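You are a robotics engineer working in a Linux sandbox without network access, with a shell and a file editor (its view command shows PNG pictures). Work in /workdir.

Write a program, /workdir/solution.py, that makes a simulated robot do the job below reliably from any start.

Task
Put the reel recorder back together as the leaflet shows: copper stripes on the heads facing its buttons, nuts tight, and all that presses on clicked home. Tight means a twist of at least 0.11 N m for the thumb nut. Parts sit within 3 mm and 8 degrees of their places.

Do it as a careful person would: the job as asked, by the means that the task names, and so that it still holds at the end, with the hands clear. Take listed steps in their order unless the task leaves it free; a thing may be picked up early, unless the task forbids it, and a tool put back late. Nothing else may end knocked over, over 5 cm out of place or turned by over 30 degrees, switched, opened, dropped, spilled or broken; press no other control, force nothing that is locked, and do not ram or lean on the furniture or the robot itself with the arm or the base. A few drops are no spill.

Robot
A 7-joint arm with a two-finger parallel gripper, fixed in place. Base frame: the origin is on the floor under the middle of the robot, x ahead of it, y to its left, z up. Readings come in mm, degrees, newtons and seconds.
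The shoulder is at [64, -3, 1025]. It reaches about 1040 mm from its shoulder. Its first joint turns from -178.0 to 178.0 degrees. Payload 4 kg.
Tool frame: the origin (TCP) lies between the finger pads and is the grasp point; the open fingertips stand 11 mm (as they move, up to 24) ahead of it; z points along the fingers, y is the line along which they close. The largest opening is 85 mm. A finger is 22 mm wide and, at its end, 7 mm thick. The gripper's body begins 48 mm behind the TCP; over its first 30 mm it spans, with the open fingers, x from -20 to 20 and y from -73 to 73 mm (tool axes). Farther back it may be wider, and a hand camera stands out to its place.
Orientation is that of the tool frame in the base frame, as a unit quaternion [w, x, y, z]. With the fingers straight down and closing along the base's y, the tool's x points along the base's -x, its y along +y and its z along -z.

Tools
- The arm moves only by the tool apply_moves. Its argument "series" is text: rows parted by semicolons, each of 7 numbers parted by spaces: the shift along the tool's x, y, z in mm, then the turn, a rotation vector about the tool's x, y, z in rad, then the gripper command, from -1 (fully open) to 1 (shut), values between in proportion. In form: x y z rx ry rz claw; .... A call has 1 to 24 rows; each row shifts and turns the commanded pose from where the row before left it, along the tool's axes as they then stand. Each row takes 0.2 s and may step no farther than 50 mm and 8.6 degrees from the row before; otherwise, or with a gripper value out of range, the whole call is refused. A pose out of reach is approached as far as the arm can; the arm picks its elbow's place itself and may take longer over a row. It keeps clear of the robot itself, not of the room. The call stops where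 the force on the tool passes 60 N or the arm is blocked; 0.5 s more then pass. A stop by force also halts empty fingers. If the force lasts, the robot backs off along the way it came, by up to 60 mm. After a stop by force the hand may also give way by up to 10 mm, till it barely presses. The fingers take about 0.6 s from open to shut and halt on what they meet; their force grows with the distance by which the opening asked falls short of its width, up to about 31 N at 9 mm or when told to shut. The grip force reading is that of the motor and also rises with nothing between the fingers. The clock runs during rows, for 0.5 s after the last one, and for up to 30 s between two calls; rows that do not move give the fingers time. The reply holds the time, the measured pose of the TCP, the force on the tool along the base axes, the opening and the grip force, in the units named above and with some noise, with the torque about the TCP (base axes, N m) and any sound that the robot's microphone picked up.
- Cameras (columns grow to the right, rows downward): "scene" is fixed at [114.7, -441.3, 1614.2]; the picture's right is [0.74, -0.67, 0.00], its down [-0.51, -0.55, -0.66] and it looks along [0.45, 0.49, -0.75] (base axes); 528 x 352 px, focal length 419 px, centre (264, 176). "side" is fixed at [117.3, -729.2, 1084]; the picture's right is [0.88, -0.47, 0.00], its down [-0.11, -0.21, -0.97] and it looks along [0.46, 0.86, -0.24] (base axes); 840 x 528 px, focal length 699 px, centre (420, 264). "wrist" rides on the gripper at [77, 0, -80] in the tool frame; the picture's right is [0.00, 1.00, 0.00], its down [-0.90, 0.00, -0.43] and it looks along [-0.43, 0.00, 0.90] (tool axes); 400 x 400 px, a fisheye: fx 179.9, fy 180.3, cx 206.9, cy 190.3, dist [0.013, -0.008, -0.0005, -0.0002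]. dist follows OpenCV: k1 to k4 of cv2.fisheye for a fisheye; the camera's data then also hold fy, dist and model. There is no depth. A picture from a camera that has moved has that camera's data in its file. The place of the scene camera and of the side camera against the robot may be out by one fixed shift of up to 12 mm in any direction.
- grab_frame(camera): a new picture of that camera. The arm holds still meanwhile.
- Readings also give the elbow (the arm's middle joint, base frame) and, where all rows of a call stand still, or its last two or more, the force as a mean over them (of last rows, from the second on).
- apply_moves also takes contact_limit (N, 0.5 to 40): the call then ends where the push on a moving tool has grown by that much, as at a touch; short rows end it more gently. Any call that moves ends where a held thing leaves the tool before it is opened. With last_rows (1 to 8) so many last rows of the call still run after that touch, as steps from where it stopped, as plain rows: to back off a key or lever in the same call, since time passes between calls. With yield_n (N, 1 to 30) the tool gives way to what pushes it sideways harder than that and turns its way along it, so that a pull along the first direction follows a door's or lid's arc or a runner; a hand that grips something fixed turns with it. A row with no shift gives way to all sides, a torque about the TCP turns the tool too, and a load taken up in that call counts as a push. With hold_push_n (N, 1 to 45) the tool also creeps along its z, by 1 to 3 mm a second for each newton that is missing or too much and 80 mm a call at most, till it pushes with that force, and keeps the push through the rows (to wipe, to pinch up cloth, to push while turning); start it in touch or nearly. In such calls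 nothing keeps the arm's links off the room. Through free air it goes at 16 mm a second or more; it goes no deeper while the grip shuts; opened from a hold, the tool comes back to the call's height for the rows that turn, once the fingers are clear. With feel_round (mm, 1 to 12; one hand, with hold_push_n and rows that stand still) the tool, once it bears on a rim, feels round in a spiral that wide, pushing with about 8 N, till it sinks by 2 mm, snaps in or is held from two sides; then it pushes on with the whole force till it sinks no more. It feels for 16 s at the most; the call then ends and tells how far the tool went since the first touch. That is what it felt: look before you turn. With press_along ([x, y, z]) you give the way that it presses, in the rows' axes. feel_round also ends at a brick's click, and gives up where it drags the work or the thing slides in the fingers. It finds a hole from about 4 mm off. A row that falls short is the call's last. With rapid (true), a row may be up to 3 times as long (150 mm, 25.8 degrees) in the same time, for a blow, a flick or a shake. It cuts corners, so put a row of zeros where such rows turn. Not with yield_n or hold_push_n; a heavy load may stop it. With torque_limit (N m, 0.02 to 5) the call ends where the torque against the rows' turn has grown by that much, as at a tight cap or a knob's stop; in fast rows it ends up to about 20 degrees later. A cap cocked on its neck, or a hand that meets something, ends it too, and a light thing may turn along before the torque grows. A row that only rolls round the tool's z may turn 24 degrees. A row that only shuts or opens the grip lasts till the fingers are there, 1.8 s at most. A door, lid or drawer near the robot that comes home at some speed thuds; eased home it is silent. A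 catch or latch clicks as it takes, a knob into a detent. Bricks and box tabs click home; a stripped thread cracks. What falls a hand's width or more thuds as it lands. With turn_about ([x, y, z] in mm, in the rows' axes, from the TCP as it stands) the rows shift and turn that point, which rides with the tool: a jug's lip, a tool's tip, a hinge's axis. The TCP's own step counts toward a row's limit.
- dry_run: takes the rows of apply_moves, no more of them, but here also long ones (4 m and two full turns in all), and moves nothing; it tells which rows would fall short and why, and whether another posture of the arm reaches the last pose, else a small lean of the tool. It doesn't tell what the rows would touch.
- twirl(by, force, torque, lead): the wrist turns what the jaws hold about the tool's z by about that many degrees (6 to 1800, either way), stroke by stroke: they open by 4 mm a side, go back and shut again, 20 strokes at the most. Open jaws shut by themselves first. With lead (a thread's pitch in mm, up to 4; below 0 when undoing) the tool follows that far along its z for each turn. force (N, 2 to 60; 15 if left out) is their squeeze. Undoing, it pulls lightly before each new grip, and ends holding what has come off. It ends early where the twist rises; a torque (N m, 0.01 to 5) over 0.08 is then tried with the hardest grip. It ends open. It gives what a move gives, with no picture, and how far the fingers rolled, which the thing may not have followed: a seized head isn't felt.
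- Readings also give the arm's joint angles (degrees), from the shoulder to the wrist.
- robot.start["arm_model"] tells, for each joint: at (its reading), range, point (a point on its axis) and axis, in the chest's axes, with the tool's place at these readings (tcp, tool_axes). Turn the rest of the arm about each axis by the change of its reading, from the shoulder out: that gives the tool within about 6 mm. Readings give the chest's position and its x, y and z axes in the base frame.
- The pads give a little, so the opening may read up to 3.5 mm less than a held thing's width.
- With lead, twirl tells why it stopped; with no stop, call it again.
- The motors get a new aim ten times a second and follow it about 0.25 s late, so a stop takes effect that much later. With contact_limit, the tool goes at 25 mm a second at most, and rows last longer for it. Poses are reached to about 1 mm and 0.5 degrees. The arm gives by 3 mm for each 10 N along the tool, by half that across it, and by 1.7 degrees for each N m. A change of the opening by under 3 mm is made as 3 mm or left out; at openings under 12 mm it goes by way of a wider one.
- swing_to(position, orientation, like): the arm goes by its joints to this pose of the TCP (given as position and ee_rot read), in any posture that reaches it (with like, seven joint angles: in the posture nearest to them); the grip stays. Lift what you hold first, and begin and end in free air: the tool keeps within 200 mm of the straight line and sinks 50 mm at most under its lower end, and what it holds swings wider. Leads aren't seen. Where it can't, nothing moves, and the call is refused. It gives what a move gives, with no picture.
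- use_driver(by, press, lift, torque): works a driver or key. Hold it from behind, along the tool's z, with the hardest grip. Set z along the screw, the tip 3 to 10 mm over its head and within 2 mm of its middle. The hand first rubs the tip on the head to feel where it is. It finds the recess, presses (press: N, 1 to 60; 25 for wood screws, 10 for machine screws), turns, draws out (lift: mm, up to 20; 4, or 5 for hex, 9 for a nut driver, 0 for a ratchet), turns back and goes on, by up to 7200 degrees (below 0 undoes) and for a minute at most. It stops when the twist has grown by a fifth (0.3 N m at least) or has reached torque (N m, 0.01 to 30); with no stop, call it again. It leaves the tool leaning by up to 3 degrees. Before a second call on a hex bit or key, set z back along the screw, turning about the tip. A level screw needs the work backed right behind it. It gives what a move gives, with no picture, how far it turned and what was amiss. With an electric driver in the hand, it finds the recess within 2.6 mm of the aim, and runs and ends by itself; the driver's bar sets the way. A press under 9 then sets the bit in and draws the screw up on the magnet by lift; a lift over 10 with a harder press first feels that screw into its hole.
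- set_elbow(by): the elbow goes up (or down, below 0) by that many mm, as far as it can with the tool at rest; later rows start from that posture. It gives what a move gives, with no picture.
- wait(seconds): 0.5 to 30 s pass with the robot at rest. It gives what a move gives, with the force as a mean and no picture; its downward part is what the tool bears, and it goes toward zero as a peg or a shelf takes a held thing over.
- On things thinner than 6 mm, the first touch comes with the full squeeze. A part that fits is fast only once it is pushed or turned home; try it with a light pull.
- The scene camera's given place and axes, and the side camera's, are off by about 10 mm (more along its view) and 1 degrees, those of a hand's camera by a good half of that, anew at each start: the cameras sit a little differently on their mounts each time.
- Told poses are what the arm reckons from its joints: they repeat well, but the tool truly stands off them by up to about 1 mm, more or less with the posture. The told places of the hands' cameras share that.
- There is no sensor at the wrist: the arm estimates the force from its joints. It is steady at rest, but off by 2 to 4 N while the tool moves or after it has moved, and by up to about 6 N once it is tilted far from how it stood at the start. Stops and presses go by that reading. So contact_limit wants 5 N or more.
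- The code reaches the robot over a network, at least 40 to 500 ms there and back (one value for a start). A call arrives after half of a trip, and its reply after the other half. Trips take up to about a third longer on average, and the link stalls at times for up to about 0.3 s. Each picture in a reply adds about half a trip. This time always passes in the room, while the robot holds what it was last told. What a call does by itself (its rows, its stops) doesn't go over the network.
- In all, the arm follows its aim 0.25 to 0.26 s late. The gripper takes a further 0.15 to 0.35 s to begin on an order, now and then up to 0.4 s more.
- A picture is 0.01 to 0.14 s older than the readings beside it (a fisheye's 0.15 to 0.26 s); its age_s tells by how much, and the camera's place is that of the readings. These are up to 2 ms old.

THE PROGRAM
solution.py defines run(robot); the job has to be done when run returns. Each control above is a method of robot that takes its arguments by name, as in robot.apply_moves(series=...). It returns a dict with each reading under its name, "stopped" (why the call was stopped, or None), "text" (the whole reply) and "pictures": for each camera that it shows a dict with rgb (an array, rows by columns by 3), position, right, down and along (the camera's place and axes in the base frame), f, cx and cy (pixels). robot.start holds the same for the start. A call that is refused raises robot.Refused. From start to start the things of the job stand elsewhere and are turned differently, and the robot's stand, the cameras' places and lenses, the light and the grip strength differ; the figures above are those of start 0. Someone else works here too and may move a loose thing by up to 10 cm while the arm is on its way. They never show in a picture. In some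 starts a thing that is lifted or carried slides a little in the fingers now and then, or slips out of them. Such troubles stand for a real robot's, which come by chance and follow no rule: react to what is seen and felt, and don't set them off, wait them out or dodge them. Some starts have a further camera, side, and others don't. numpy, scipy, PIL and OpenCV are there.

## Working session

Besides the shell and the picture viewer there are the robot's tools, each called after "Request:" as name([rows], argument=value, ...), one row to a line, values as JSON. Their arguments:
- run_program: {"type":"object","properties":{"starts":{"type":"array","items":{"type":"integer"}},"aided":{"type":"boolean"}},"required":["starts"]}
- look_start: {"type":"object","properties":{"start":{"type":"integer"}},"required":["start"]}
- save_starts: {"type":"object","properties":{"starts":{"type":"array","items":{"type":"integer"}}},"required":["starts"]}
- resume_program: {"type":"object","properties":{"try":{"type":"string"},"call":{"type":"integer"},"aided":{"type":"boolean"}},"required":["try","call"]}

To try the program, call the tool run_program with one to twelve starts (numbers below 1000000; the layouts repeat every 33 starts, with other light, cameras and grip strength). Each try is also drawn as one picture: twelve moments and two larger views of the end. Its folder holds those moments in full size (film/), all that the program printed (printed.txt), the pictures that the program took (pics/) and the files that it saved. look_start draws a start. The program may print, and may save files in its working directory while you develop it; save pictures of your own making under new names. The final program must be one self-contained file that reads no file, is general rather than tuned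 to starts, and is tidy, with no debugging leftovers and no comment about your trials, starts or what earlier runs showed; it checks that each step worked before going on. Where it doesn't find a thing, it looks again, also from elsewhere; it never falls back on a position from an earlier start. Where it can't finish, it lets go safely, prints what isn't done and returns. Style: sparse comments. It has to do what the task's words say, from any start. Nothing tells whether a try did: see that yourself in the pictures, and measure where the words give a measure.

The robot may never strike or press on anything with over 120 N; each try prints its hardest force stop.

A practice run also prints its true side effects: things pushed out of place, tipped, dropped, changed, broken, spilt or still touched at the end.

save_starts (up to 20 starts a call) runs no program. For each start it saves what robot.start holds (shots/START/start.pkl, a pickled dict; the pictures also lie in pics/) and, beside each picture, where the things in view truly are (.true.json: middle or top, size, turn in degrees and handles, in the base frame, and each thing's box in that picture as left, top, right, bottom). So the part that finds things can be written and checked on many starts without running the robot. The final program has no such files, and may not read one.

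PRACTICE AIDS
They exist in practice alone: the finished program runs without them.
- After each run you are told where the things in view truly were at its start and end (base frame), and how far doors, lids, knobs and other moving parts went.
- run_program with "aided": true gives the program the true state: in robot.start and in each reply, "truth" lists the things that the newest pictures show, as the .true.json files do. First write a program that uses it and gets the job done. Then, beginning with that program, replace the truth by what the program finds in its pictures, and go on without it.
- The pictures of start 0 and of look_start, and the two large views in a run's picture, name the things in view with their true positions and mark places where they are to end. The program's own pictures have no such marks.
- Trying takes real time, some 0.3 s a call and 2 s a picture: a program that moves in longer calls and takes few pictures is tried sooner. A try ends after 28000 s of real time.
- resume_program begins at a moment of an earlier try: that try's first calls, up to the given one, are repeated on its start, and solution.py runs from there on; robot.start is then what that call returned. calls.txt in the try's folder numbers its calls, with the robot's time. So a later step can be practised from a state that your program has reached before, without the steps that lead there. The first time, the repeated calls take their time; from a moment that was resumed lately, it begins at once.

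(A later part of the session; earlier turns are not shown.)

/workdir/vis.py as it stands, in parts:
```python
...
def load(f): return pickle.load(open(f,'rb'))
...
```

```bash
cd /workdir && ls shots | head -50 && ls runs/019_start2 && cat survey2.py && python3 - <<'E'
import pickle
for s in (2,8):
    L=pickle.load(open(f'runs/019_start{s}/log.pkl','rb'))['log']
    last=None
    for n,(a,k,r) in enumerate(L):
        T=[t for t in (r.get('truth') or []) if 'nut' in t['name']]
        for t in T:
            if t.get('tilt',0)>3:
                key=(tuple(round(c/5) for c in t['centre']),round(t.get('tilt',0)/10))
                if key!=last: print(s,n,{k:v for k,v in t.items() if k not in('box',)})
                last=key
E
```

```text
0
1
10
11
12
13
14
15
16
17
18
19
2
20
21
22
23
24
25
26
27
28
29
3
30
31
32
33
34
35
4
5
6
66
67
7
8
9
calls.txt
calls_full.txt
film.png
log.pkl
printed.txt
solution.py
state_052_fetch_erase_head.pkl
state_074_fit.pkl
state_083_fetch_play_head.pkl
state_105_fit.pkl
state_114_fetch_head_cover.pkl
state_129_fit.pkl
state_138_fetch_guide_roller.pkl
state_159_fit.pkl
state_170_fetch_guide_roller.pkl
state_219_fit.pkl
state_230_fetch_pinch_roller.pkl
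state_256_fit.pkl
state_267_fetch_thumb_nut.pkl
state_292_fit.pkl
state_316_fetch_thumb_nut.pkl
state_324_fit.pkl
state_342_fetch_thumb_nut.pkl
state_350_fit.pkl
state_372_fetch_thumb_nut.pkl
state_380_fit.pkl
state_402_fetch_thumb_nut.pkl
state_410_fit.pkl
state_432_fetch_thumb_nut.pkl
state_440_fit.pkl
state_462_fetch_thumb_nut.pkl
state_470_fit.pkl
state_543_fetch_thumb_nut.pkl
state_553_fit.pkl
state_575_fetch_thumb_nut.pkl
state_583_fit.pkl
state_605_fetch_thumb_nut.pkl
state_613_fit.pkl
state_635_fetch_thumb_nut.pkl
state_643_fit.pkl
state_665_fetch_thumb_nut.pkl
state_673_fit.pkl
trace.txt
import json,glob,sys,os
for s in list(range(36))+[66,67]:
    seen={}
    if not os.path.exists(f'shots/{s}'): continue
    for c in ['scene','wrist','side']:
        f=f'shots/{s}/pics/000_{c}.true.json'
        if not os.path.exists(f): continue
        for t in json.load(open(f))['things']:
            seen[(t['name'],tuple(t['centre']) if 'centre' in t else None)]=t
    deck=[t for t in seen.values() if 'deck' in t['name']][0]
    print('== start',s, 'side' if os.path.exists(f'shots/{s}/pics/000_side.png') else '-', len(seen), 'deck',deck['centre'],deck['yaw'], [ (t['name'][:5],t['centre'][0]-deck['centre'][0],t['centre'][1]-deck['centre'][1]) for t in seen.values() if 'tape' in t['name']])
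    print('      ', '; '.join(f"{t['name']} ({t['centre'][0]-deck['centre'][0]:.0f},{t['centre'][1]-deck['centre'][1]:.0f},{t['centre'][2]-deck['centre'][2]+55:.0f}) t{t['tilt']}" for k,t in sorted(seen.items()) if t['tilt']>2 or t['foot_top_z'][0]<deck['foot_top_z'][0]-2))
2 0 {'name': 'thumb nut', 'centre': [449.0, 419.0, 751.0], 'size': [22.0, 22.0, 12.0], 'yaw': -90.0, 'tilt': 90, 'foot_top_z': [736.0, 766.0]}
2 279 {'name': 'thumb nut', 'centre': [450.0, 419.0, 765.0], 'size': [22.0, 22.0, 12.0], 'yaw': -89.0, 'tilt': 90, 'foot_top_z': [750.0, 781.0]}
2 280 {'name': 'thumb nut', 'centre': [534.0, 395.0, 791.0], 'size': [22.0, 22.0, 12.0], 'yaw': -35.0, 'tilt': 160, 'foot_top_z': [780.0, 802.0]}
2 281 {'name': 'thumb nut', 'centre': [535.0, 396.0, 760.0], 'size': [22.0, 22.0, 12.0], 'yaw': -35.0, 'tilt': 160, 'foot_top_z': [749.0, 770.0]}
2 282 {'name': 'thumb nut', 'centre': [532.0, 394.0, 755.0], 'size': [22.0, 22.0, 12.0], 'yaw': -35.0, 'tilt': 180, 'foot_top_z': [749.0, 761.0]}
2 292 {'name': 'thumb nut', 'centre': [532.0, 394.0, 769.0], 'size': [22.0, 22.0, 12.0], 'yaw': -35.0, 'tilt': 180, 'foot_top_z': [763.0, 775.0]}
2 293 {'name': 'thumb nut', 'centre': [629.0, 234.0, 868.0], 'size': [22.0, 22.0, 12.0], 'yaw': 39.0, 'tilt': 180, 'foot_top_z': [862.0, 874.0]}
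2 295 {'name': 'thumb nut', 'centre': [629.0, 236.0, 867.0], 'size': [22.0, 22.0, 12.0], 'yaw': 40.0, 'tilt': 180, 'foot_top_z': [861.0, 873.0]}
2 296 {'name': 'thumb nut', 'centre': [629.0, 235.0, 855.0], 'size': [22.0, 22.0, 12.0], 'yaw': 40.0, 'tilt': 180, 'foot_top_z': [849.0, 861.0]}
2 297 {'name': 'thumb nut', 'centre': [628.0, 239.0, 855.0], 'size': [22.0, 22.0, 12.0], 'yaw': 39.0, 'tilt': 180, 'foot_top_z': [849.0, 861.0]}
2 299 {'name': 'thumb nut', 'centre': [628.0, 239.0, 863.0], 'size': [22.0, 22.0, 12.0], 'yaw': -140.0, 'tilt': 180, 'foot_top_z': [857.0, 869.0]}
2 300 {'name': 'thumb nut', 'centre': [629.0, 234.0, 867.0], 'size': [22.0, 22.0, 12.0], 'yaw': 40.0, 'tilt': 180, 'foot_top_z': [861.0, 873.0]}
2 301 {'name': 'thumb nut', 'centre': [630.0, 234.0, 869.0], 'size': [22.0, 22.0, 12.0], 'yaw': 40.0, 'tilt': 180, 'foot_top_z': [863.0, 875.0]}
2 303 {'name': 'thumb nut', 'centre': [629.0, 235.0, 867.0], 'size': [22.0, 22.0, 12.0], 'yaw': 40.0, 'tilt': 180, 'foot_top_z': [861.0, 873.0]}
2 304 {'name': 'thumb nut', 'centre': [629.0, 235.0, 855.0], 'size': [22.0, 22.0, 12.0], 'yaw': 40.0, 'tilt': 180, 'foot_top_z': [849.0, 861.0]}
2 305 {'name': 'thumb nut', 'centre': [624.0, 237.0, 855.0], 'size': [22.0, 22.0, 12.0], 'yaw': 40.0, 'tilt': 179, 'foot_top_z': [849.0, 861.0]}
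2 306 {'name': 'thumb nut', 'centre': [624.0, 241.0, 855.0], 'size': [22.0, 22.0, 12.0], 'yaw': -138.0, 'tilt': 179, 'foot_top_z': [849.0, 861.0]}
2 307 {'name': 'thumb nut', 'centre': [623.0, 240.0, 863.0], 'size': [22.0, 22.0, 12.0], 'yaw': -138.0, 'tilt': 179, 'foot_top_z': [857.0, 869.0]}
2 308 {'name': 'thumb nut', 'centre': [629.0, 235.0, 869.0], 'size': [22.0, 22.0, 12.0], 'yaw': 41.0, 'tilt': 179, 'foot_top_z': [863.0, 875.0]}
2 310 {'name': 'thumb nut', 'centre': [534.0, -156.0, 817.0], 'size': [22.0, 22.0, 12.0], 'yaw': -107.0, 'tilt': 179, 'foot_top_z': [811.0, 823.0]}
2 311 {'name': 'thumb nut', 'centre': [534.0, -156.0, 787.0], 'size': [22.0, 22.0, 12.0], 'yaw': -107.0, 'tilt': 179, 'foot_top_z': [780.0, 793.0]}
2 313 {'name': 'thumb nut', 'centre': [533.0, -156.0, 755.0], 'size': [22.0, 22.0, 12.0], 'yaw': -107.0, 'tilt': 179, 'foot_top_z': [749.0, 761.0]}
2 350 {'name': 'thumb nut', 'centre': [533.0, -157.0, 769.0], 'size': [22.0, 22.0, 12.0], 'yaw': -107.0, 'tilt': 180, 'foot_top_z': [763.0, 775.0]}
2 351 {'name': 'thumb nut', 'centre': [628.0, 6.0, 869.0], 'size': [22.0, 22.0, 12.0], 'yaw': -3.0, 'tilt': 180, 'foot_top_z': [863.0, 875.0]}
2 353 {'name': 'thumb nut', 'centre': [629.0, 5.0, 867.0], 'size': [22.0, 22.0, 12.0], 'yaw': -3.0, 'tilt': 179, 'foot_top_z': [861.0, 873.0]}
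2 354 {'name': 'thumb nut', 'centre': [629.0, 5.0, 855.0], 'size': [22.0, 22.0, 12.0], 'yaw': -3.0, 'tilt': 180, 'foot_top_z': [849.0, 861.0]}
2 355 {'name': 'thumb nut', 'centre': [633.0, 7.0, 855.0], 'size': [22.0, 22.0, 12.0], 'yaw': -4.0, 'tilt': 180, 'foot_top_z': [849.0, 861.0]}
2 356 {'name': 'thumb nut', 'centre': [632.0, 1.0, 855.0], 'size': [22.0, 22.0, 12.0], 'yaw': 177.0, 'tilt': 180, 'foot_top_z': [849.0, 861.0]}
2 357 {'name': 'thumb nut', 'centre': [632.0, 1.0, 864.0], 'size': [22.0, 22.0, 12.0], 'yaw': 177.0, 'tilt': 180, 'foot_top_z': [858.0, 870.0]}
2 358 {'name': 'thumb nut', 'centre': [628.0, 6.0, 868.0], 'size': [22.0, 22.0, 12.0], 'yaw': -3.0, 'tilt': 180, 'foot_top_z': [862.0, 874.0]}
2 362 {'name': 'thumb nut', 'centre': [629.0, 5.0, 855.0], 'size': [22.0, 22.0, 12.0], 'yaw': -3.0, 'tilt': 180, 'foot_top_z': [849.0, 861.0]}
2 363 {'name': 'thumb nut', 'centre': [626.0, 0.0, 855.0], 'size': [22.0, 22.0, 12.0], 'yaw': -3.0, 'tilt': 180, 'foot_top_z': [849.0, 861.0]}
2 365 {'name': 'thumb nut', 'centre': [623.0, -2.0, 864.0], 'size': [22.0, 22.0, 12.0], 'yaw': 177.0, 'tilt': 179, 'foot_top_z': [858.0, 870.0]}
2 366 {'name': 'thumb nut', 'centre': [629.0, 5.0, 868.0], 'size': [22.0, 22.0, 12.0], 'yaw': -3.0, 'tilt': 180, 'foot_top_z': [862.0, 874.0]}
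2 368 {'name': 'thumb nut', 'centre': [581.0, -173.0, 786.0], 'size': [22.0, 22.0, 12.0], 'yaw': -123.0, 'tilt': 180, 'foot_top_z': [780.0, 792.0]}
2 369 {'name': 'thumb nut', 'centre': [582.0, -173.0, 756.0], 'size': [22.0, 22.0, 12.0], 'yaw': -123.0, 'tilt': 180, 'foot_top_z': [750.0, 762.0]}
2 379 {'name': 'thumb nut', 'centre': [583.0, -173.0, 755.0], 'size': [22.0, 22.0, 12.0], 'yaw': -128.0, 'tilt': 179, 'foot_top_z': [749.0, 761.0]}
2 380 {'name': 'thumb nut', 'centre': [582.0, -173.0, 768.0], 'size': [22.0, 22.0, 12.0], 'yaw': -128.0, 'tilt': 179, 'foot_top_z': [762.0, 774.0]}
2 381 {'name': 'thumb nut', 'centre': [629.0, 5.0, 870.0], 'size': [22.0, 22.0, 12.0], 'yaw': -24.0, 'tilt': 180, 'foot_top_z': [864.0, 876.0]}
2 384 {'name': 'thumb nut', 'centre': [628.0, 6.0, 855.0], 'size': [22.0, 22.0, 12.0], 'yaw': -24.0, 'tilt': 179, 'foot_top_z': [849.0, 861.0]}
2 385 {'name': 'thumb nut', 'centre': [628.0, 9.0, 855.0], 'size': [22.0, 22.0, 12.0], 'yaw': -25.0, 'tilt': 179, 'foot_top_z': [849.0, 861.0]}
2 386 {'name': 'thumb nut', 'centre': [630.0, 7.0, 855.0], 'size': [22.0, 22.0, 12.0], 'yaw': 157.0, 'tilt': 180, 'foot_top_z': [849.0, 861.0]}
2 387 {'name': 'thumb nut', 'centre': [628.0, 8.0, 863.0], 'size': [22.0, 22.0, 12.0], 'yaw': 157.0, 'tilt': 180, 'foot_top_z': [857.0, 869.0]}
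2 388 {'name': 'thumb nut', 'centre': [629.0, 5.0, 870.0], 'size': [22.0, 22.0, 12.0], 'yaw': -24.0, 'tilt': 180, 'foot_top_z': [864.0, 876.0]}
2 391 {'name': 'thumb nut', 'centre': [629.0, 5.0, 866.0], 'size': [22.0, 22.0, 12.0], 'yaw': -23.0, 'tilt': 180, 'foot_top_z': [860.0, 872.0]}
2 392 {'name': 'thumb nut', 'centre': [628.0, 6.0, 855.0], 'size': [22.0, 22.0, 12.0], 'yaw': -23.0, 'tilt': 180, 'foot_top_z': [849.0, 861.0]}
2 393 {'name': 'thumb nut', 'centre': [627.0, 0.0, 855.0], 'size': [22.0, 22.0, 12.0], 'yaw': -24.0, 'tilt': 179, 'foot_top_z': [849.0, 861.0]}
2 395 {'name': 'thumb nut', 'centre': [622.0, 0.0, 864.0], 'size': [22.0, 22.0, 12.0], 'yaw': 157.0, 'tilt': 180, 'foot_top_z': [858.0, 870.0]}
2 396 {'name': 'thumb nut', 'centre': [629.0, 4.0, 869.0], 'size': [22.0, 22.0, 12.0], 'yaw': -24.0, 'tilt': 180, 'foot_top_z': [863.0, 875.0]}
2 398 {'name': 'thumb nut', 'centre': [582.0, -173.0, 786.0], 'size': [22.0, 22.0, 12.0], 'yaw': -143.0, 'tilt': 180, 'foot_top_z': [780.0, 793.0]}
2 399 {'name': 'thumb nut', 'centre': [582.0, -173.0, 755.0], 'size': [22.0, 22.0, 12.0], 'yaw': -143.0, 'tilt': 180, 'foot_top_z': [749.0, 761.0]}
2 410 {'name': 'thumb nut', 'centre': [582.0, -173.0, 770.0], 'size': [22.0, 22.0, 12.0], 'yaw': -143.0, 'tilt': 180, 'foot_top_z': [764.0, 776.0]}
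2 411 {'name': 'thumb nut', 'centre': [629.0, 5.0, 868.0], 'size': [22.0, 22.0, 12.0], 'yaw': -38.0, 'tilt': 180, 'foot_top_z': [862.0, 874.0]}
2 413 {'name': 'thumb nut', 'centre': [629.0, 6.0, 866.0], 'size': [22.0, 22.0, 12.0], 'yaw': -38.0, 'tilt': 180, 'foot_top_z': [860.0, 872.0]}
2 414 {'name': 'thumb nut', 'centre': [629.0, 5.0, 855.0], 'size': [22.0, 22.0, 12.0], 'yaw': -38.0, 'tilt': 180, 'foot_top_z': [849.0, 861.0]}
2 415 {'name': 'thumb nut', 'centre': [629.0, 9.0, 855.0], 'size': [22.0, 22.0, 12.0], 'yaw': -39.0, 'tilt': 180, 'foot_top_z': [849.0, 861.0]}
2 417 {'name': 'thumb nut', 'centre': [628.0, 9.0, 863.0], 'size': [22.0, 22.0, 12.0], 'yaw': 143.0, 'tilt': 180, 'foot_top_z': [857.0, 869.0]}
2 418 {'name': 'thumb nut', 'centre': [628.0, 5.0, 868.0], 'size': [22.0, 22.0, 12.0], 'yaw': -38.0, 'tilt': 180, 'foot_top_z': [862.0, 874.0]}
2 421 {'name': 'thumb nut', 'centre': [629.0, 6.0, 867.0], 'size': [22.0, 22.0, 12.0], 'yaw': -38.0, 'tilt': 180, 'foot_top_z': [860.0, 873.0]}
2 422 {'name': 'thumb nut', 'centre': [629.0, 6.0, 855.0], 'size': [22.0, 22.0, 12.0], 'yaw': -37.0, 'tilt': 180, 'foot_top_z': [849.0, 861.0]}
2 423 {'name': 'thumb nut', 'centre': [624.0, 8.0, 855.0], 'size': [22.0, 22.0, 12.0], 'yaw': -37.0, 'tilt': 179, 'foot_top_z': [849.0, 861.0]}
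2 425 {'name': 'thumb nut', 'centre': [623.0, 9.0, 864.0], 'size': [22.0, 22.0, 12.0], 'yaw': 143.0, 'tilt': 180, 'foot_top_z': [858.0, 870.0]}
2 426 {'name': 'thumb nut', 'centre': [629.0, 6.0, 868.0], 'size': [22.0, 22.0, 12.0], 'yaw': -37.0, 'tilt': 180, 'foot_top_z': [862.0, 874.0]}
2 428 {'name': 'thumb nut', 'centre': [583.0, -173.0, 787.0], 'size': [22.0, 22.0, 12.0], 'yaw': -156.0, 'tilt': 180, 'foot_top_z': [781.0, 793.0]}
2 429 {'name': 'thumb nut', 'centre': [582.0, -173.0, 755.0], 'size': [22.0, 22.0, 12.0], 'yaw': -157.0, 'tilt': 180, 'foot_top_z': [749.0, 761.0]}
2 440 {'name': 'thumb nut', 'centre': [582.0, -173.0, 770.0], 'size': [22.0, 22.0, 12.0], 'yaw': -156.0, 'tilt': 180, 'foot_top_z': [763.0, 776.0]}
2 441 {'name': 'thumb nut', 'centre': [628.0, 5.0, 868.0], 'size': [22.0, 22.0, 12.0], 'yaw': -52.0, 'tilt': 180, 'foot_top_z': [862.0, 874.0]}
2 443 {'name': 'thumb nut', 'centre': [629.0, 4.0, 866.0], 'size': [22.0, 22.0, 12.0], 'yaw': -52.0, 'tilt': 180, 'foot_top_z': [860.0, 872.0]}
2 444 {'name': 'thumb nut', 'centre': [629.0, 5.0, 855.0], 'size': [22.0, 22.0, 12.0], 'yaw': -52.0, 'tilt': 180, 'foot_top_z': [849.0, 861.0]}
2 445 {'name': 'thumb nut', 'centre': [629.0, 9.0, 855.0], 'size': [22.0, 22.0, 12.0], 'yaw': -54.0, 'tilt': 180, 'foot_top_z': [849.0, 861.0]}
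2 447 {'name': 'thumb nut', 'centre': [629.0, 10.0, 864.0], 'size': [22.0, 22.0, 12.0], 'yaw': 127.0, 'tilt': 179, 'foot_top_z': [858.0, 870.0]}
2 448 {'name': 'thumb nut', 'centre': [630.0, 5.0, 868.0], 'size': [22.0, 22.0, 12.0], 'yaw': -53.0, 'tilt': 180, 'foot_top_z': [862.0, 874.0]}
2 451 {'name': 'thumb nut', 'centre': [629.0, 4.0, 867.0], 'size': [22.0, 22.0, 12.0], 'yaw': -53.0, 'tilt': 179, 'foot_top_z': [861.0, 874.0]}
2 452 {'name': 'thumb nut', 'centre': [629.0, 5.0, 855.0], 'size': [22.0, 22.0, 12.0], 'yaw': -53.0, 'tilt': 180, 'foot_top_z': [849.0, 861.0]}
2 453 {'name': 'thumb nut', 'centre': [627.0, -1.0, 855.0], 'size': [22.0, 22.0, 12.0], 'yaw': -56.0, 'tilt': 179, 'foot_top_z': [849.0, 861.0]}
2 455 {'name': 'thumb nut', 'centre': [623.0, 0.0, 864.0], 'size': [22.0, 22.0, 12.0], 'yaw': 124.0, 'tilt': 179, 'foot_top_z': [858.0, 870.0]}
2 456 {'name': 'thumb nut', 'centre': [629.0, 5.0, 871.0], 'size': [22.0, 22.0, 12.0], 'yaw': -56.0, 'tilt': 179, 'foot_top_z': [865.0, 877.0]}
2 458 {'name': 'thumb nut', 'centre': [581.0, -173.0, 787.0], 'size': [22.0, 22.0, 12.0], 'yaw': -175.0, 'tilt': 180, 'foot_top_z': [781.0, 793.0]}
2 459 {'name': 'thumb nut', 'centre': [581.0, -172.0, 756.0], 'size': [22.0, 22.0, 12.0], 'yaw': -176.0, 'tilt': 180, 'foot_top_z': [750.0, 762.0]}
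2 470 {'name': 'thumb nut', 'centre': [581.0, -173.0, 768.0], 'size': [22.0, 22.0, 12.0], 'yaw': -173.0, 'tilt': 180, 'foot_top_z': [762.0, 774.0]}
2 471 {'name': 'thumb nut', 'centre': [628.0, 6.0, 868.0], 'size': [22.0, 22.0, 12.0], 'yaw': -68.0, 'tilt': 179, 'foot_top_z': [861.0, 874.0]}
2 472 {'name': 'thumb nut', 'centre': [627.0, 5.0, 869.0], 'size': [22.0, 22.0, 12.0], 'yaw': -68.0, 'tilt': 179, 'foot_top_z': [862.0, 875.0]}
2 473 {'name': 'thumb nut', 'centre': [628.0, 4.0, 866.0], 'size': [22.0, 22.0, 12.0], 'yaw': -68.0, 'tilt': 179, 'foot_top_z': [860.0, 872.0]}
2 474 {'name': 'thumb nut', 'centre': [628.0, 5.0, 855.0], 'size': [22.0, 22.0, 12.0], 'yaw': -68.0, 'tilt': 180, 'foot_top_z': [849.0, 861.0]}
2 476 {'name': 'thumb nut', 'centre': [631.0, 1.0, 855.0], 'size': [22.0, 22.0, 12.0], 'yaw': 112.0, 'tilt': 179, 'foot_top_z': [849.0, 861.0]}
2 477 {'name': 'thumb nut', 'centre': [631.0, 2.0, 864.0], 'size': [22.0, 22.0, 12.0], 'yaw': 112.0, 'tilt': 179, 'foot_top_z': [858.0, 870.0]}
2 478 {'name': 'thumb nut', 'centre': [628.0, 4.0, 868.0], 'size': [22.0, 22.0, 12.0], 'yaw': -68.0, 'tilt': 180, 'foot_top_z': [862.0, 874.0]}
2 481 {'name': 'thumb nut', 'centre': [629.0, 5.0, 866.0], 'size': [22.0, 22.0, 12.0], 'yaw': -68.0, 'tilt': 179, 'foot_top_z': [860.0, 873.0]}
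2 482 {'name': 'thumb nut', 'centre': [630.0, 6.0, 855.0], 'size': [22.0, 22.0, 12.0], 'yaw': -68.0, 'tilt': 179, 'foot_top_z': [849.0, 861.0]}
2 483 {'name': 'thumb nut', 'centre': [625.0, 8.0, 855.0], 'size': [22.0, 22.0, 12.0], 'yaw': -69.0, 'tilt': 180, 'foot_top_z': [849.0, 861.0]}
< truncated lines 184-257 >
...': 180, 'foot_top_z': [862.0, 874.0]}
2 684 {'name': 'thumb nut', 'centre': [628.0, 6.0, 867.0], 'size': [22.0, 22.0, 12.0], 'yaw': -128.0, 'tilt': 179, 'foot_top_z': [860.0, 873.0]}
2 685 {'name': 'thumb nut', 'centre': [629.0, 5.0, 855.0], 'size': [22.0, 22.0, 12.0], 'yaw': -128.0, 'tilt': 180, 'foot_top_z': [849.0, 861.0]}
2 686 {'name': 'thumb nut', 'centre': [626.0, -1.0, 855.0], 'size': [22.0, 22.0, 12.0], 'yaw': -128.0, 'tilt': 179, 'foot_top_z': [849.0, 861.0]}
2 688 {'name': 'thumb nut', 'centre': [623.0, -1.0, 864.0], 'size': [22.0, 22.0, 12.0], 'yaw': 52.0, 'tilt': 180, 'foot_top_z': [858.0, 870.0]}
2 689 {'name': 'thumb nut', 'centre': [629.0, 5.0, 869.0], 'size': [22.0, 22.0, 12.0], 'yaw': -128.0, 'tilt': 179, 'foot_top_z': [862.0, 875.0]}
2 691 {'name': 'thumb nut', 'centre': [582.0, -173.0, 788.0], 'size': [22.0, 22.0, 12.0], 'yaw': 113.0, 'tilt': 180, 'foot_top_z': [782.0, 794.0]}
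2 692 {'name': 'thumb nut', 'centre': [582.0, -173.0, 755.0], 'size': [22.0, 22.0, 12.0], 'yaw': 113.0, 'tilt': 180, 'foot_top_z': [749.0, 761.0]}
8 0 {'name': 'thumb nut', 'centre': [198.0, 303.0, 751.0], 'size': [22.0, 22.0, 12.0], 'yaw': -88.0, 'tilt': 85, 'foot_top_z': [736.0, 765.0]}
8 270 {'name': 'thumb nut', 'centre': [198.0, 303.0, 751.0], 'size': [22.0, 22.0, 12.0], 'yaw': -87.0, 'tilt': 86, 'foot_top_z': [736.0, 765.0]}
8 271 {'name': 'thumb nut', 'centre': [198.0, 303.0, 764.0], 'size': [22.0, 22.0, 12.0], 'yaw': -87.0, 'tilt': 86, 'foot_top_z': [749.0, 779.0]}
8 272 {'name': 'thumb nut', 'centre': [354.0, 291.0, 791.0], 'size': [22.0, 22.0, 12.0], 'yaw': -68.0, 'tilt': 156, 'foot_top_z': [779.0, 802.0]}
8 274 {'name': 'thumb nut', 'centre': [355.0, 292.0, 759.0], 'size': [22.0, 22.0, 12.0], 'yaw': -68.0, 'tilt': 156, 'foot_top_z': [748.0, 770.0]}
8 275 {'name': 'thumb nut', 'centre': [351.0, 292.0, 755.0], 'size': [22.0, 22.0, 12.0], 'yaw': -66.0, 'tilt': 180, 'foot_top_z': [749.0, 761.0]}
8 286 {'name': 'thumb nut', 'centre': [351.0, 291.0, 769.0], 'size': [22.0, 22.0, 12.0], 'yaw': -66.0, 'tilt': 180, 'foot_top_z': [763.0, 775.0]}
8 287 {'name': 'thumb nut', 'centre': [378.0, 115.0, 868.0], 'size': [22.0, 22.0, 12.0], 'yaw': -8.0, 'tilt': 180, 'foot_top_z': [862.0, 874.0]}
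8 288 {'name': 'thumb nut', 'centre': [377.0, 115.0, 868.0], 'size': [22.0, 22.0, 12.0], 'yaw': -8.0, 'tilt': 180, 'foot_top_z': [862.0, 874.0]}
8 290 {'name': 'thumb nut', 'centre': [377.0, 114.0, 866.0], 'size': [22.0, 22.0, 12.0], 'yaw': -8.0, 'tilt': 180, 'foot_top_z': [860.0, 872.0]}
8 291 {'name': 'thumb nut', 'centre': [378.0, 115.0, 855.0], 'size': [22.0, 22.0, 12.0], 'yaw': -8.0, 'tilt': 180, 'foot_top_z': [849.0, 861.0]}
8 293 {'name': 'thumb nut', 'centre': [381.0, 111.0, 855.0], 'size': [22.0, 22.0, 12.0], 'yaw': 173.0, 'tilt': 180, 'foot_top_z': [849.0, 861.0]}
8 294 {'name': 'thumb nut', 'centre': [381.0, 112.0, 865.0], 'size': [22.0, 22.0, 12.0], 'yaw': 173.0, 'tilt': 180, 'foot_top_z': [859.0, 871.0]}
8 295 {'name': 'thumb nut', 'centre': [377.0, 115.0, 867.0], 'size': [22.0, 22.0, 12.0], 'yaw': -8.0, 'tilt': 180, 'foot_top_z': [861.0, 873.0]}
8 296 {'name': 'thumb nut', 'centre': [377.0, 114.0, 869.0], 'size': [22.0, 22.0, 12.0], 'yaw': -8.0, 'tilt': 180, 'foot_top_z': [863.0, 875.0]}
8 299 {'name': 'thumb nut', 'centre': [377.0, 115.0, 867.0], 'size': [22.0, 22.0, 12.0], 'yaw': -8.0, 'tilt': 180, 'foot_top_z': [861.0, 873.0]}
8 300 {'name': 'thumb nut', 'centre': [378.0, 115.0, 855.0], 'size': [22.0, 22.0, 12.0], 'yaw': -8.0, 'tilt': 180, 'foot_top_z': [849.0, 861.0]}
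8 301 {'name': 'thumb nut', 'centre': [374.0, 118.0, 855.0], 'size': [22.0, 22.0, 12.0], 'yaw': -8.0, 'tilt': 180, 'foot_top_z': [849.0, 861.0]}
8 303 {'name': 'thumb nut', 'centre': [374.0, 119.0, 865.0], 'size': [22.0, 22.0, 12.0], 'yaw': 172.0, 'tilt': 180, 'foot_top_z': [859.0, 871.0]}
8 304 {'name': 'thumb nut', 'centre': [378.0, 115.0, 870.0], 'size': [22.0, 22.0, 12.0], 'yaw': -8.0, 'tilt': 180, 'foot_top_z': [863.0, 876.0]}
8 306 {'name': 'thumb nut', 'centre': [354.0, 292.0, 786.0], 'size': [22.0, 22.0, 12.0], 'yaw': -82.0, 'tilt': 180, 'foot_top_z': [780.0, 792.0]}
8 307 {'name': 'thumb nut', 'centre': [354.0, 291.0, 755.0], 'size': [22.0, 22.0, 12.0], 'yaw': -83.0, 'tilt': 180, 'foot_top_z': [749.0, 761.0]}
8 318 {'name': 'thumb nut', 'centre': [355.0, 291.0, 770.0], 'size': [22.0, 22.0, 12.0], 'yaw': -82.0, 'tilt': 180, 'foot_top_z': [764.0, 776.0]}
8 319 {'name': 'thumb nut', 'centre': [377.0, 115.0, 868.0], 'size': [22.0, 22.0, 12.0], 'yaw': -22.0, 'tilt': 180, 'foot_top_z': [862.0, 874.0]}
8 321 {'name': 'thumb nut', 'centre': [377.0, 116.0, 866.0], 'size': [22.0, 22.0, 12.0], 'yaw': -22.0, 'tilt': 180, 'foot_top_z': [860.0, 872.0]}
8 322 {'name': 'thumb nut', 'centre': [378.0, 116.0, 855.0], 'size': [22.0, 22.0, 12.0], 'yaw': -22.0, 'tilt': 180, 'foot_top_z': [849.0, 861.0]}
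8 325 {'name': 'thumb nut', 'centre': [381.0, 113.0, 865.0], 'size': [22.0, 22.0, 12.0], 'yaw': 158.0, 'tilt': 180, 'foot_top_z': [859.0, 871.0]}
8 326 {'name': 'thumb nut', 'centre': [377.0, 116.0, 867.0], 'size': [22.0, 22.0, 12.0], 'yaw': -22.0, 'tilt': 180, 'foot_top_z': [861.0, 874.0]}
8 327 {'name': 'thumb nut', 'centre': [377.0, 116.0, 870.0], 'size': [22.0, 22.0, 12.0], 'yaw': -22.0, 'tilt': 180, 'foot_top_z': [864.0, 876.0]}
8 329 {'name': 'thumb nut', 'centre': [377.0, 116.0, 867.0], 'size': [22.0, 22.0, 12.0], 'yaw': -22.0, 'tilt': 180, 'foot_top_z': [861.0, 873.0]}
8 330 {'name': 'thumb nut', 'centre': [378.0, 116.0, 855.0], 'size': [22.0, 22.0, 12.0], 'yaw': -22.0, 'tilt': 180, 'foot_top_z': [849.0, 861.0]}
8 331 {'name': 'thumb nut', 'centre': [373.0, 118.0, 855.0], 'size': [22.0, 22.0, 12.0], 'yaw': -22.0, 'tilt': 179, 'foot_top_z': [849.0, 861.0]}
8 333 {'name': 'thumb nut', 'centre': [373.0, 118.0, 865.0], 'size': [22.0, 22.0, 12.0], 'yaw': 158.0, 'tilt': 180, 'foot_top_z': [859.0, 871.0]}
8 334 {'name': 'thumb nut', 'centre': [378.0, 116.0, 871.0], 'size': [22.0, 22.0, 12.0], 'yaw': -21.0, 'tilt': 180, 'foot_top_z': [865.0, 877.0]}
8 336 {'name': 'thumb nut', 'centre': [354.0, 291.0, 788.0], 'size': [22.0, 22.0, 12.0], 'yaw': -96.0, 'tilt': 180, 'foot_top_z': [782.0, 794.0]}
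8 337 {'name': 'thumb nut', 'centre': [356.0, 292.0, 755.0], 'size': [22.0, 22.0, 12.0], 'yaw': -96.0, 'tilt': 180, 'foot_top_z': [749.0, 762.0]}
8 348 {'name': 'thumb nut', 'centre': [357.0, 291.0, 769.0], 'size': [22.0, 22.0, 12.0], 'yaw': -96.0, 'tilt': 180, 'foot_top_z': [763.0, 775.0]}
8 349 {'name': 'thumb nut', 'centre': [377.0, 114.0, 869.0], 'size': [22.0, 22.0, 12.0], 'yaw': -36.0, 'tilt': 179, 'foot_top_z': [863.0, 875.0]}
8 351 {'name': 'thumb nut', 'centre': [377.0, 115.0, 867.0], 'size': [22.0, 22.0, 12.0], 'yaw': -36.0, 'tilt': 180, 'foot_top_z': [861.0, 873.0]}
8 352 {'name': 'thumb nut', 'centre': [377.0, 117.0, 855.0], 'size': [22.0, 22.0, 12.0], 'yaw': -36.0, 'tilt': 180, 'foot_top_z': [849.0, 861.0]}
8 353 {'name': 'thumb nut', 'centre': [378.0, 120.0, 855.0], 'size': [22.0, 22.0, 12.0], 'yaw': -37.0, 'tilt': 180, 'foot_top_z': [849.0, 861.0]}
8 355 {'name': 'thumb nut', 'centre': [379.0, 119.0, 865.0], 'size': [22.0, 22.0, 12.0], 'yaw': 144.0, 'tilt': 179, 'foot_top_z': [859.0, 871.0]}
8 356 {'name': 'thumb nut', 'centre': [376.0, 116.0, 869.0], 'size': [22.0, 22.0, 12.0], 'yaw': -50.0, 'tilt': 178, 'foot_top_z': [862.0, 875.0]}
8 357 {'name': 'thumb nut', 'centre': [377.0, 115.0, 867.0], 'size': [22.0, 22.0, 12.0], 'yaw': -50.0, 'tilt': 178, 'foot_top_z': [861.0, 874.0]}
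8 360 {'name': 'thumb nut', 'centre': [378.0, 116.0, 855.0], 'size': [22.0, 22.0, 12.0], 'yaw': -51.0, 'tilt': 178, 'foot_top_z': [849.0, 861.0]}
8 361 {'name': 'thumb nut', 'centre': [376.0, 110.0, 855.0], 'size': [22.0, 22.0, 12.0], 'yaw': -52.0, 'tilt': 179, 'foot_top_z': [849.0, 861.0]}
8 363 {'name': 'thumb nut', 'centre': [373.0, 108.0, 865.0], 'size': [22.0, 22.0, 12.0], 'yaw': 128.0, 'tilt': 178, 'foot_top_z': [859.0, 872.0]}
8 364 {'name': 'thumb nut', 'centre': [377.0, 115.0, 868.0], 'size': [22.0, 22.0, 12.0], 'yaw': -52.0, 'tilt': 179, 'foot_top_z': [862.0, 874.0]}
8 366 {'name': 'thumb nut', 'centre': [355.0, 292.0, 785.0], 'size': [22.0, 22.0, 12.0], 'yaw': -126.0, 'tilt': 178, 'foot_top_z': [779.0, 792.0]}
8 367 {'name': 'thumb nut', 'centre': [355.0, 292.0, 755.0], 'size': [22.0, 22.0, 12.0], 'yaw': -127.0, 'tilt': 179, 'foot_top_z': [749.0, 761.0]}
8 438 {'name': 'thumb nut', 'centre': [355.0, 292.0, 770.0], 'size': [22.0, 22.0, 12.0], 'yaw': -127.0, 'tilt': 180, 'foot_top_z': [764.0, 776.0]}
8 439 {'name': 'thumb nut', 'centre': [378.0, 114.0, 869.0], 'size': [22.0, 22.0, 12.0], 'yaw': -69.0, 'tilt': 180, 'foot_top_z': [863.0, 875.0]}
8 440 {'name': 'thumb nut', 'centre': [377.0, 114.0, 869.0], 'size': [22.0, 22.0, 12.0], 'yaw': -69.0, 'tilt': 180, 'foot_top_z': [863.0, 875.0]}
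8 441 {'name': 'thumb nut', 'centre': [377.0, 115.0, 867.0], 'size': [22.0, 22.0, 12.0], 'yaw': -69.0, 'tilt': 179, 'foot_top_z': [861.0, 873.0]}
8 442 {'name': 'thumb nut', 'centre': [378.0, 116.0, 855.0], 'size': [22.0, 22.0, 12.0], 'yaw': -69.0, 'tilt': 179, 'foot_top_z': [849.0, 861.0]}
8 443 {'name': 'thumb nut', 'centre': [377.0, 119.0, 855.0], 'size': [22.0, 22.0, 12.0], 'yaw': -70.0, 'tilt': 180, 'foot_top_z': [849.0, 861.0]}
8 444 {'name': 'thumb nut', 'centre': [379.0, 118.0, 855.0], 'size': [22.0, 22.0, 12.0], 'yaw': 111.0, 'tilt': 179, 'foot_top_z': [849.0, 861.0]}
8 445 {'name': 'thumb nut', 'centre': [379.0, 118.0, 865.0], 'size': [22.0, 22.0, 12.0], 'yaw': 111.0, 'tilt': 179, 'foot_top_z': [859.0, 871.0]}
8 446 {'name': 'thumb nut', 'centre': [377.0, 115.0, 869.0], 'size': [22.0, 22.0, 12.0], 'yaw': -69.0, 'tilt': 180, 'foot_top_z': [863.0, 875.0]}
8 449 {'name': 'thumb nut', 'centre': [377.0, 115.0, 867.0], 'size': [22.0, 22.0, 12.0], 'yaw': -69.0, 'tilt': 180, 'foot_top_z': [861.0, 873.0]}
8 450 {'name': 'thumb nut', 'centre': [378.0, 116.0, 855.0], 'size': [22.0, 22.0, 12.0], 'yaw': -69.0, 'tilt': 180, 'foot_top_z': [849.0, 861.0]}
8 451 {'name': 'thumb nut', 'centre': [372.0, 118.0, 855.0], 'size': [22.0, 22.0, 12.0], 'yaw': -69.0, 'tilt': 180, 'foot_top_z': [849.0, 861.0]}
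8 452 {'name': 'thumb nut', 'centre': [374.0, 120.0, 855.0], 'size': [22.0, 22.0, 12.0], 'yaw': 111.0, 'tilt': 180, 'foot_top_z': [849.0, 861.0]}
8 453 {'name': 'thumb nut', 'centre': [373.0, 119.0, 865.0], 'size': [22.0, 22.0, 12.0], 'yaw': 111.0, 'tilt': 180, 'foot_top_z': [859.0, 872.0]}
8 454 {'name': 'thumb nut', 'centre': [378.0, 116.0, 869.0], 'size': [22.0, 22.0, 12.0], 'yaw': -66.0, 'tilt': 180, 'foot_top_z': [863.0, 875.0]}
8 456 {'name': 'thumb nut', 'centre': [354.0, 291.0, 788.0], 'size': [22.0, 22.0, 12.0], 'yaw': -140.0, 'tilt': 180, 'foot_top_z': [781.0, 794.0]}
8 457 {'name': 'thumb nut', 'centre': [355.0, 291.0, 755.0], 'size': [22.0, 22.0, 12.0], 'yaw': -141.0, 'tilt': 180, 'foot_top_z': [749.0, 761.0]}
8 468 {'name': 'thumb nut', 'centre': [355.0, 291.0, 769.0], 'size': [22.0, 22.0, 12.0], 'yaw': -140.0, 'tilt': 180, 'foot_top_z': [763.0, 775.0]}
8 469 {'name': 'thumb nut', 'centre': [377.0, 114.0, 869.0], 'size': [22.0, 22.0, 12.0], 'yaw': -88.0, 'tilt': 180, 'foot_top_z': [863.0, 875.0]}
8 471 {'name': 'thumb nut', 'centre': [378.0, 115.0, 867.0], 'size': [22.0, 22.0, 12.0], 'yaw': -88.0, 'tilt': 180, 'foot_top_z': [861.0, 873.0]}
8 472 {'name': 'thumb nut', 'centre': [378.0, 115.0, 855.0], 'size': [22.0, 22.0, 12.0], 'yaw': -88.0, 'tilt': 180, 'foot_top_z': [849.0, 861.0]}
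8 475 {'name': 'thumb nut', 'centre': [381.0, 114.0, 865.0], 'size': [22.0, 22.0, 12.0], 'yaw': 83.0, 'tilt': 180, 'foot_top_z': [859.0, 871.0]}
8 476 {'name': 'thumb nut', 'centre': [378.0, 115.0, 870.0], 'size': [22.0, 22.0, 12.0], 'yaw': -97.0, 'tilt': 180, 'foot_top_z': [864.0, 876.0]}
8 477 {'name': 'thumb nut', 'centre': [377.0, 114.0, 869.0], 'size': [22.0, 22.0, 12.0], 'yaw': -97.0, 'tilt': 180, 'foot_top_z': [863.0, 875.0]}
8 479 {'name': 'thumb nut', 'centre': [377.0, 114.0, 866.0], 'size': [22.0, 22.0, 12.0], 'yaw': -97.0, 'tilt': 179, 'foot_top_z': [860.0, 872.0]}
8 480 {'name': 'thumb nut', 'centre': [379.0, 115.0, 855.0], 'size': [22.0, 22.0, 12.0], 'yaw': -97.0, 'tilt': 180, 'foot_top_z': [849.0, 861.0]}
8 481 {'name': 'thumb nut', 'centre': [375.0, 111.0, 855.0], 'size': [22.0, 22.0, 12.0], 'yaw': -97.0, 'tilt': 179, 'foot_top_z': [849.0, 861.0]}
8 482 {'name': 'thumb nut', 'centre': [372.0, 112.0, 855.0], 'size': [22.0, 22.0, 12.0], 'yaw': 83.0, 'tilt': 179, 'foot_top_z': [849.0, 861.0]}
8 483 {'name': 'thumb nut', 'centre': [372.0, 111.0, 865.0], 'size': [22.0, 22.0, 12.0], 'yaw': 83.0, 'tilt': 180, 'foot_top_z': [859.0, 871.0]}
8 484 {'name': 'thumb nut', 'centre': [378.0, 114.0, 870.0], 'size': [22.0, 22.0, 12.0], 'yaw': -97.0, 'tilt': 179, 'foot_top_z': [864.0, 876.0]}
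8 486 {'name': 'thumb nut', 'centre': [355.0, 286.0, 755.0], 'size': [22.0, 22.0, 12.0], 'yaw': -170.0, 'tilt': 180, 'foot_top_z': [749.0, 761.0]}
8 504 {'name': 'thumb nut', 'centre': [355.0, 286.0, 768.0], 'size': [22.0, 22.0, 12.0], 'yaw': -165.0, 'tilt': 180, 'foot_top_z': [762.0, 774.0]}
8 505 {'name': 'thumb nut', 'centre': [377.0, 115.0, 869.0], 'size': [22.0, 22.0, 12.0], 'yaw': -97.0, 'tilt': 179, 'foot_top_z': [862.0, 875.0]}
8 507 {'name': 'thumb nut', 'centre': [378.0, 115.0, 866.0], 'size': [22.0, 22.0, 12.0], 'yaw': -97.0, 'tilt': 179, 'foot_top_z': [860.0, 872.0]}
8 508 {'name': 'thumb nut', 'centre': [378.0, 116.0, 855.0], 'size': [22.0, 22.0, 12.0], 'yaw': -97.0, 'tilt': 180, 'foot_top_z': [849.0, 861.0]}
8 511 {'name': 'thumb nut', 'centre': [381.0, 115.0, 866.0], 'size': [22.0, 22.0, 12.0], 'yaw': 83.0, 'tilt': 179, 'foot_top_z': [860.0, 872.0]}
8 513 {'name': 'thumb nut', 'centre': [377.0, 115.0, 868.0], 'size': [22.0, 22.0, 12.0], 'yaw': -97.0, 'tilt': 180, 'foot_top_z': [862.0, 875.0]}
8 515 {'name': 'thumb nut', 'centre': [378.0, 115.0, 866.0], 'size': [22.0, 22.0, 12.0], 'yaw': -97.0, 'tilt': 179, 'foot_top_z': [860.0, 872.0]}
8 516 {'name': 'thumb nut', 'centre': [378.0, 115.0, 855.0], 'size': [22.0, 22.0, 12.0], 'yaw': -97.0, 'tilt': 179, 'foot_top_z': [849.0, 861.0]}
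8 517 {'name': 'thumb nut', 'centre': [375.0, 110.0, 855.0], 'size': [22.0, 22.0, 12.0], 'yaw': -97.0, 'tilt': 179, 'foot_top_z': [849.0, 861.0]}
8 518 {'name': 'thumb nut', 'centre': [372.0, 110.0, 855.0], 'size': [22.0, 22.0, 12.0], 'yaw': 83.0, 'tilt': 180, 'foot_top_z': [849.0, 861.0]}
8 519 {'name': 'thumb nut', 'centre': [372.0, 110.0, 865.0], 'size': [22.0, 22.0, 12.0], 'yaw': 83.0, 'tilt': 180, 'foot_top_z': [859.0, 871.0]}
8 520 {'name': 'thumb nut', 'centre': [377.0, 115.0, 870.0], 'size': [22.0, 22.0, 12.0], 'yaw': -98.0, 'tilt': 180, 'foot_top_z': [864.0, 876.0]}
8 522 {'name': 'thumb nut', 'centre': [354.0, 292.0, 787.0], 'size': [22.0, 22.0, 12.0], 'yaw': -172.0, 'tilt': 180, 'foot_top_z': [781.0, 793.0]}
8 523 {'name': 'thumb nut', 'centre': [355.0, 292.0, 755.0], 'size': [22.0, 22.0, 12.0], 'yaw': -172.0, 'tilt': 180, 'foot_top_z': [749.0, 761.0]}
```

```bash
cd /workdir && python3 - <<'E'
import json,glob,os
for s in range(33):
    seen={}
    for c in ['scene','wrist','side']:
        f=f'shots/{s}/pics/000_{c}.true.json'
        if not os.path.exists(f): continue
        for t in json.load(open(f))['things']:
            seen[(t['name'],tuple(t['centre']) if 'centre' in t else None)]=t
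    deck=[t for t in seen.values() if 'deck' in t['name']][0]
    print(s,'deck',[int(c) for c in deck['centre'][:2]],int(deck['yaw']),'|','; '.join(f"{t['name']}({t['centre'][0]:.0f},{t['centre'][1]:.0f},{t['centre'][2]:.0f})t{t['tilt']}y{t['yaw']:.0f}" for k,t in sorted(seen.items()) if t['tilt']>2 ))
E
```

```text
0 deck [570, 150] -90 | control knob(350,594,753)t28y0; erase head(346,399,754)t28y166; guide roller(351,495,748)t90y88; pinch roller(353,-21,751)t36y109; reel table(728,-272,752)t18y59; thumb nut(529,-319,751)t85y-166
1 deck [473, 150] -90 | control knob(251,580,753)t27y8; control knob(252,492,753)t29y-84; reel table(545,-319,751)t16y22; thumb nut(250,-117,751)t85y86
2 deck [672, 119] -90 | guide roller(448,-102,748)t90y83; pinch roller(451,-25,751)t26y-176; thumb nut(449,419,751)t90y-90
3 deck [478, 115] -90 | reel table(629,545,754)t24y156
4 deck [570, 100] -90 | reel table(612,573,751)t15y38
5 deck [420, 0] -90 | control knob(200,130,753)t28y53
6 deck [424, 9] -90 | reel keeper(204,362,750)t87y-82; reel table(446,474,752)t19y-91; reel table(531,-467,750)t14y166
7 deck [420, 100] -90 | control knob(199,353,753)t27y-171
8 deck [420, 0] -90 | thumb nut(198,303,751)t85y-88
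9 deck [555, 27] -90 | 
10 deck [427, 30] -91 | erase head(199,135,749)t90y81; reel table(583,-401,751)t16y-173
11 deck [420, 0] -90 | reel table(575,-386,752)t20y96
12 deck [520, 150] -90 | 
13 deck [420, 0] -90 | guide roller(194,203,748)t90y96; pinch roller(200,-215,751)t27y-165
14 deck [573, 177] -90 | 
15 deck [450, 159] 177 | 
16 deck [478, 98] 92 | reel keeper(298,384,750)t87y-87; reel table(673,502,753)t22y-142
17 deck [429, 174] -91 | 
18 deck [469, 118] 92 | control knob(443,571,753)t28y161
19 deck [620, 150] -90 | reel table(786,406,750)t14y36
20 deck [482, 90] 88 | reel keeper(297,427,750)t87y85; reel table(588,-374,751)t15y79
21 deck [520, 100] -90 | reel table(685,-159,750)t14y5
22 deck [520, 50] -90 | reel keeper(363,-432,750)t90y167
23 deck [470, 100] -90 | pinch roller(247,-220,751)t90y-84
24 deck [400, -269] -136 | reel table(148,-685,751)t16y-15; reel table(790,8,751)t15y43
25 deck [520, 150] -90 | control knob(493,626,752)t90y-171; reel table(683,495,751)t15y87; reel table(686,-276,750)t14y178
26 deck [477, 37] -90 | control knob(243,242,752)t90y-100
27 deck [520, 150] -90 | control knob(299,478,753)t29y25; reel table(672,-292,754)t24y156
28 deck [521, 65] -91 | control knob(342,548,752)t90y-179; reel table(679,387,753)t22y58; thumb nut(434,532,751)t40y129
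29 deck [516, 91] -91 | reel table(670,-337,752)t17y-142; reel table(686,522,750)t14y-176; thumb nut(302,358,752)t40y120
30 deck [443, 34] 13 | reel table(632,-396,751)t16y159
31 deck [520, 250] -90 | reel table(682,-117,751)t16y165
32 deck [440, 127] -7 | 
```

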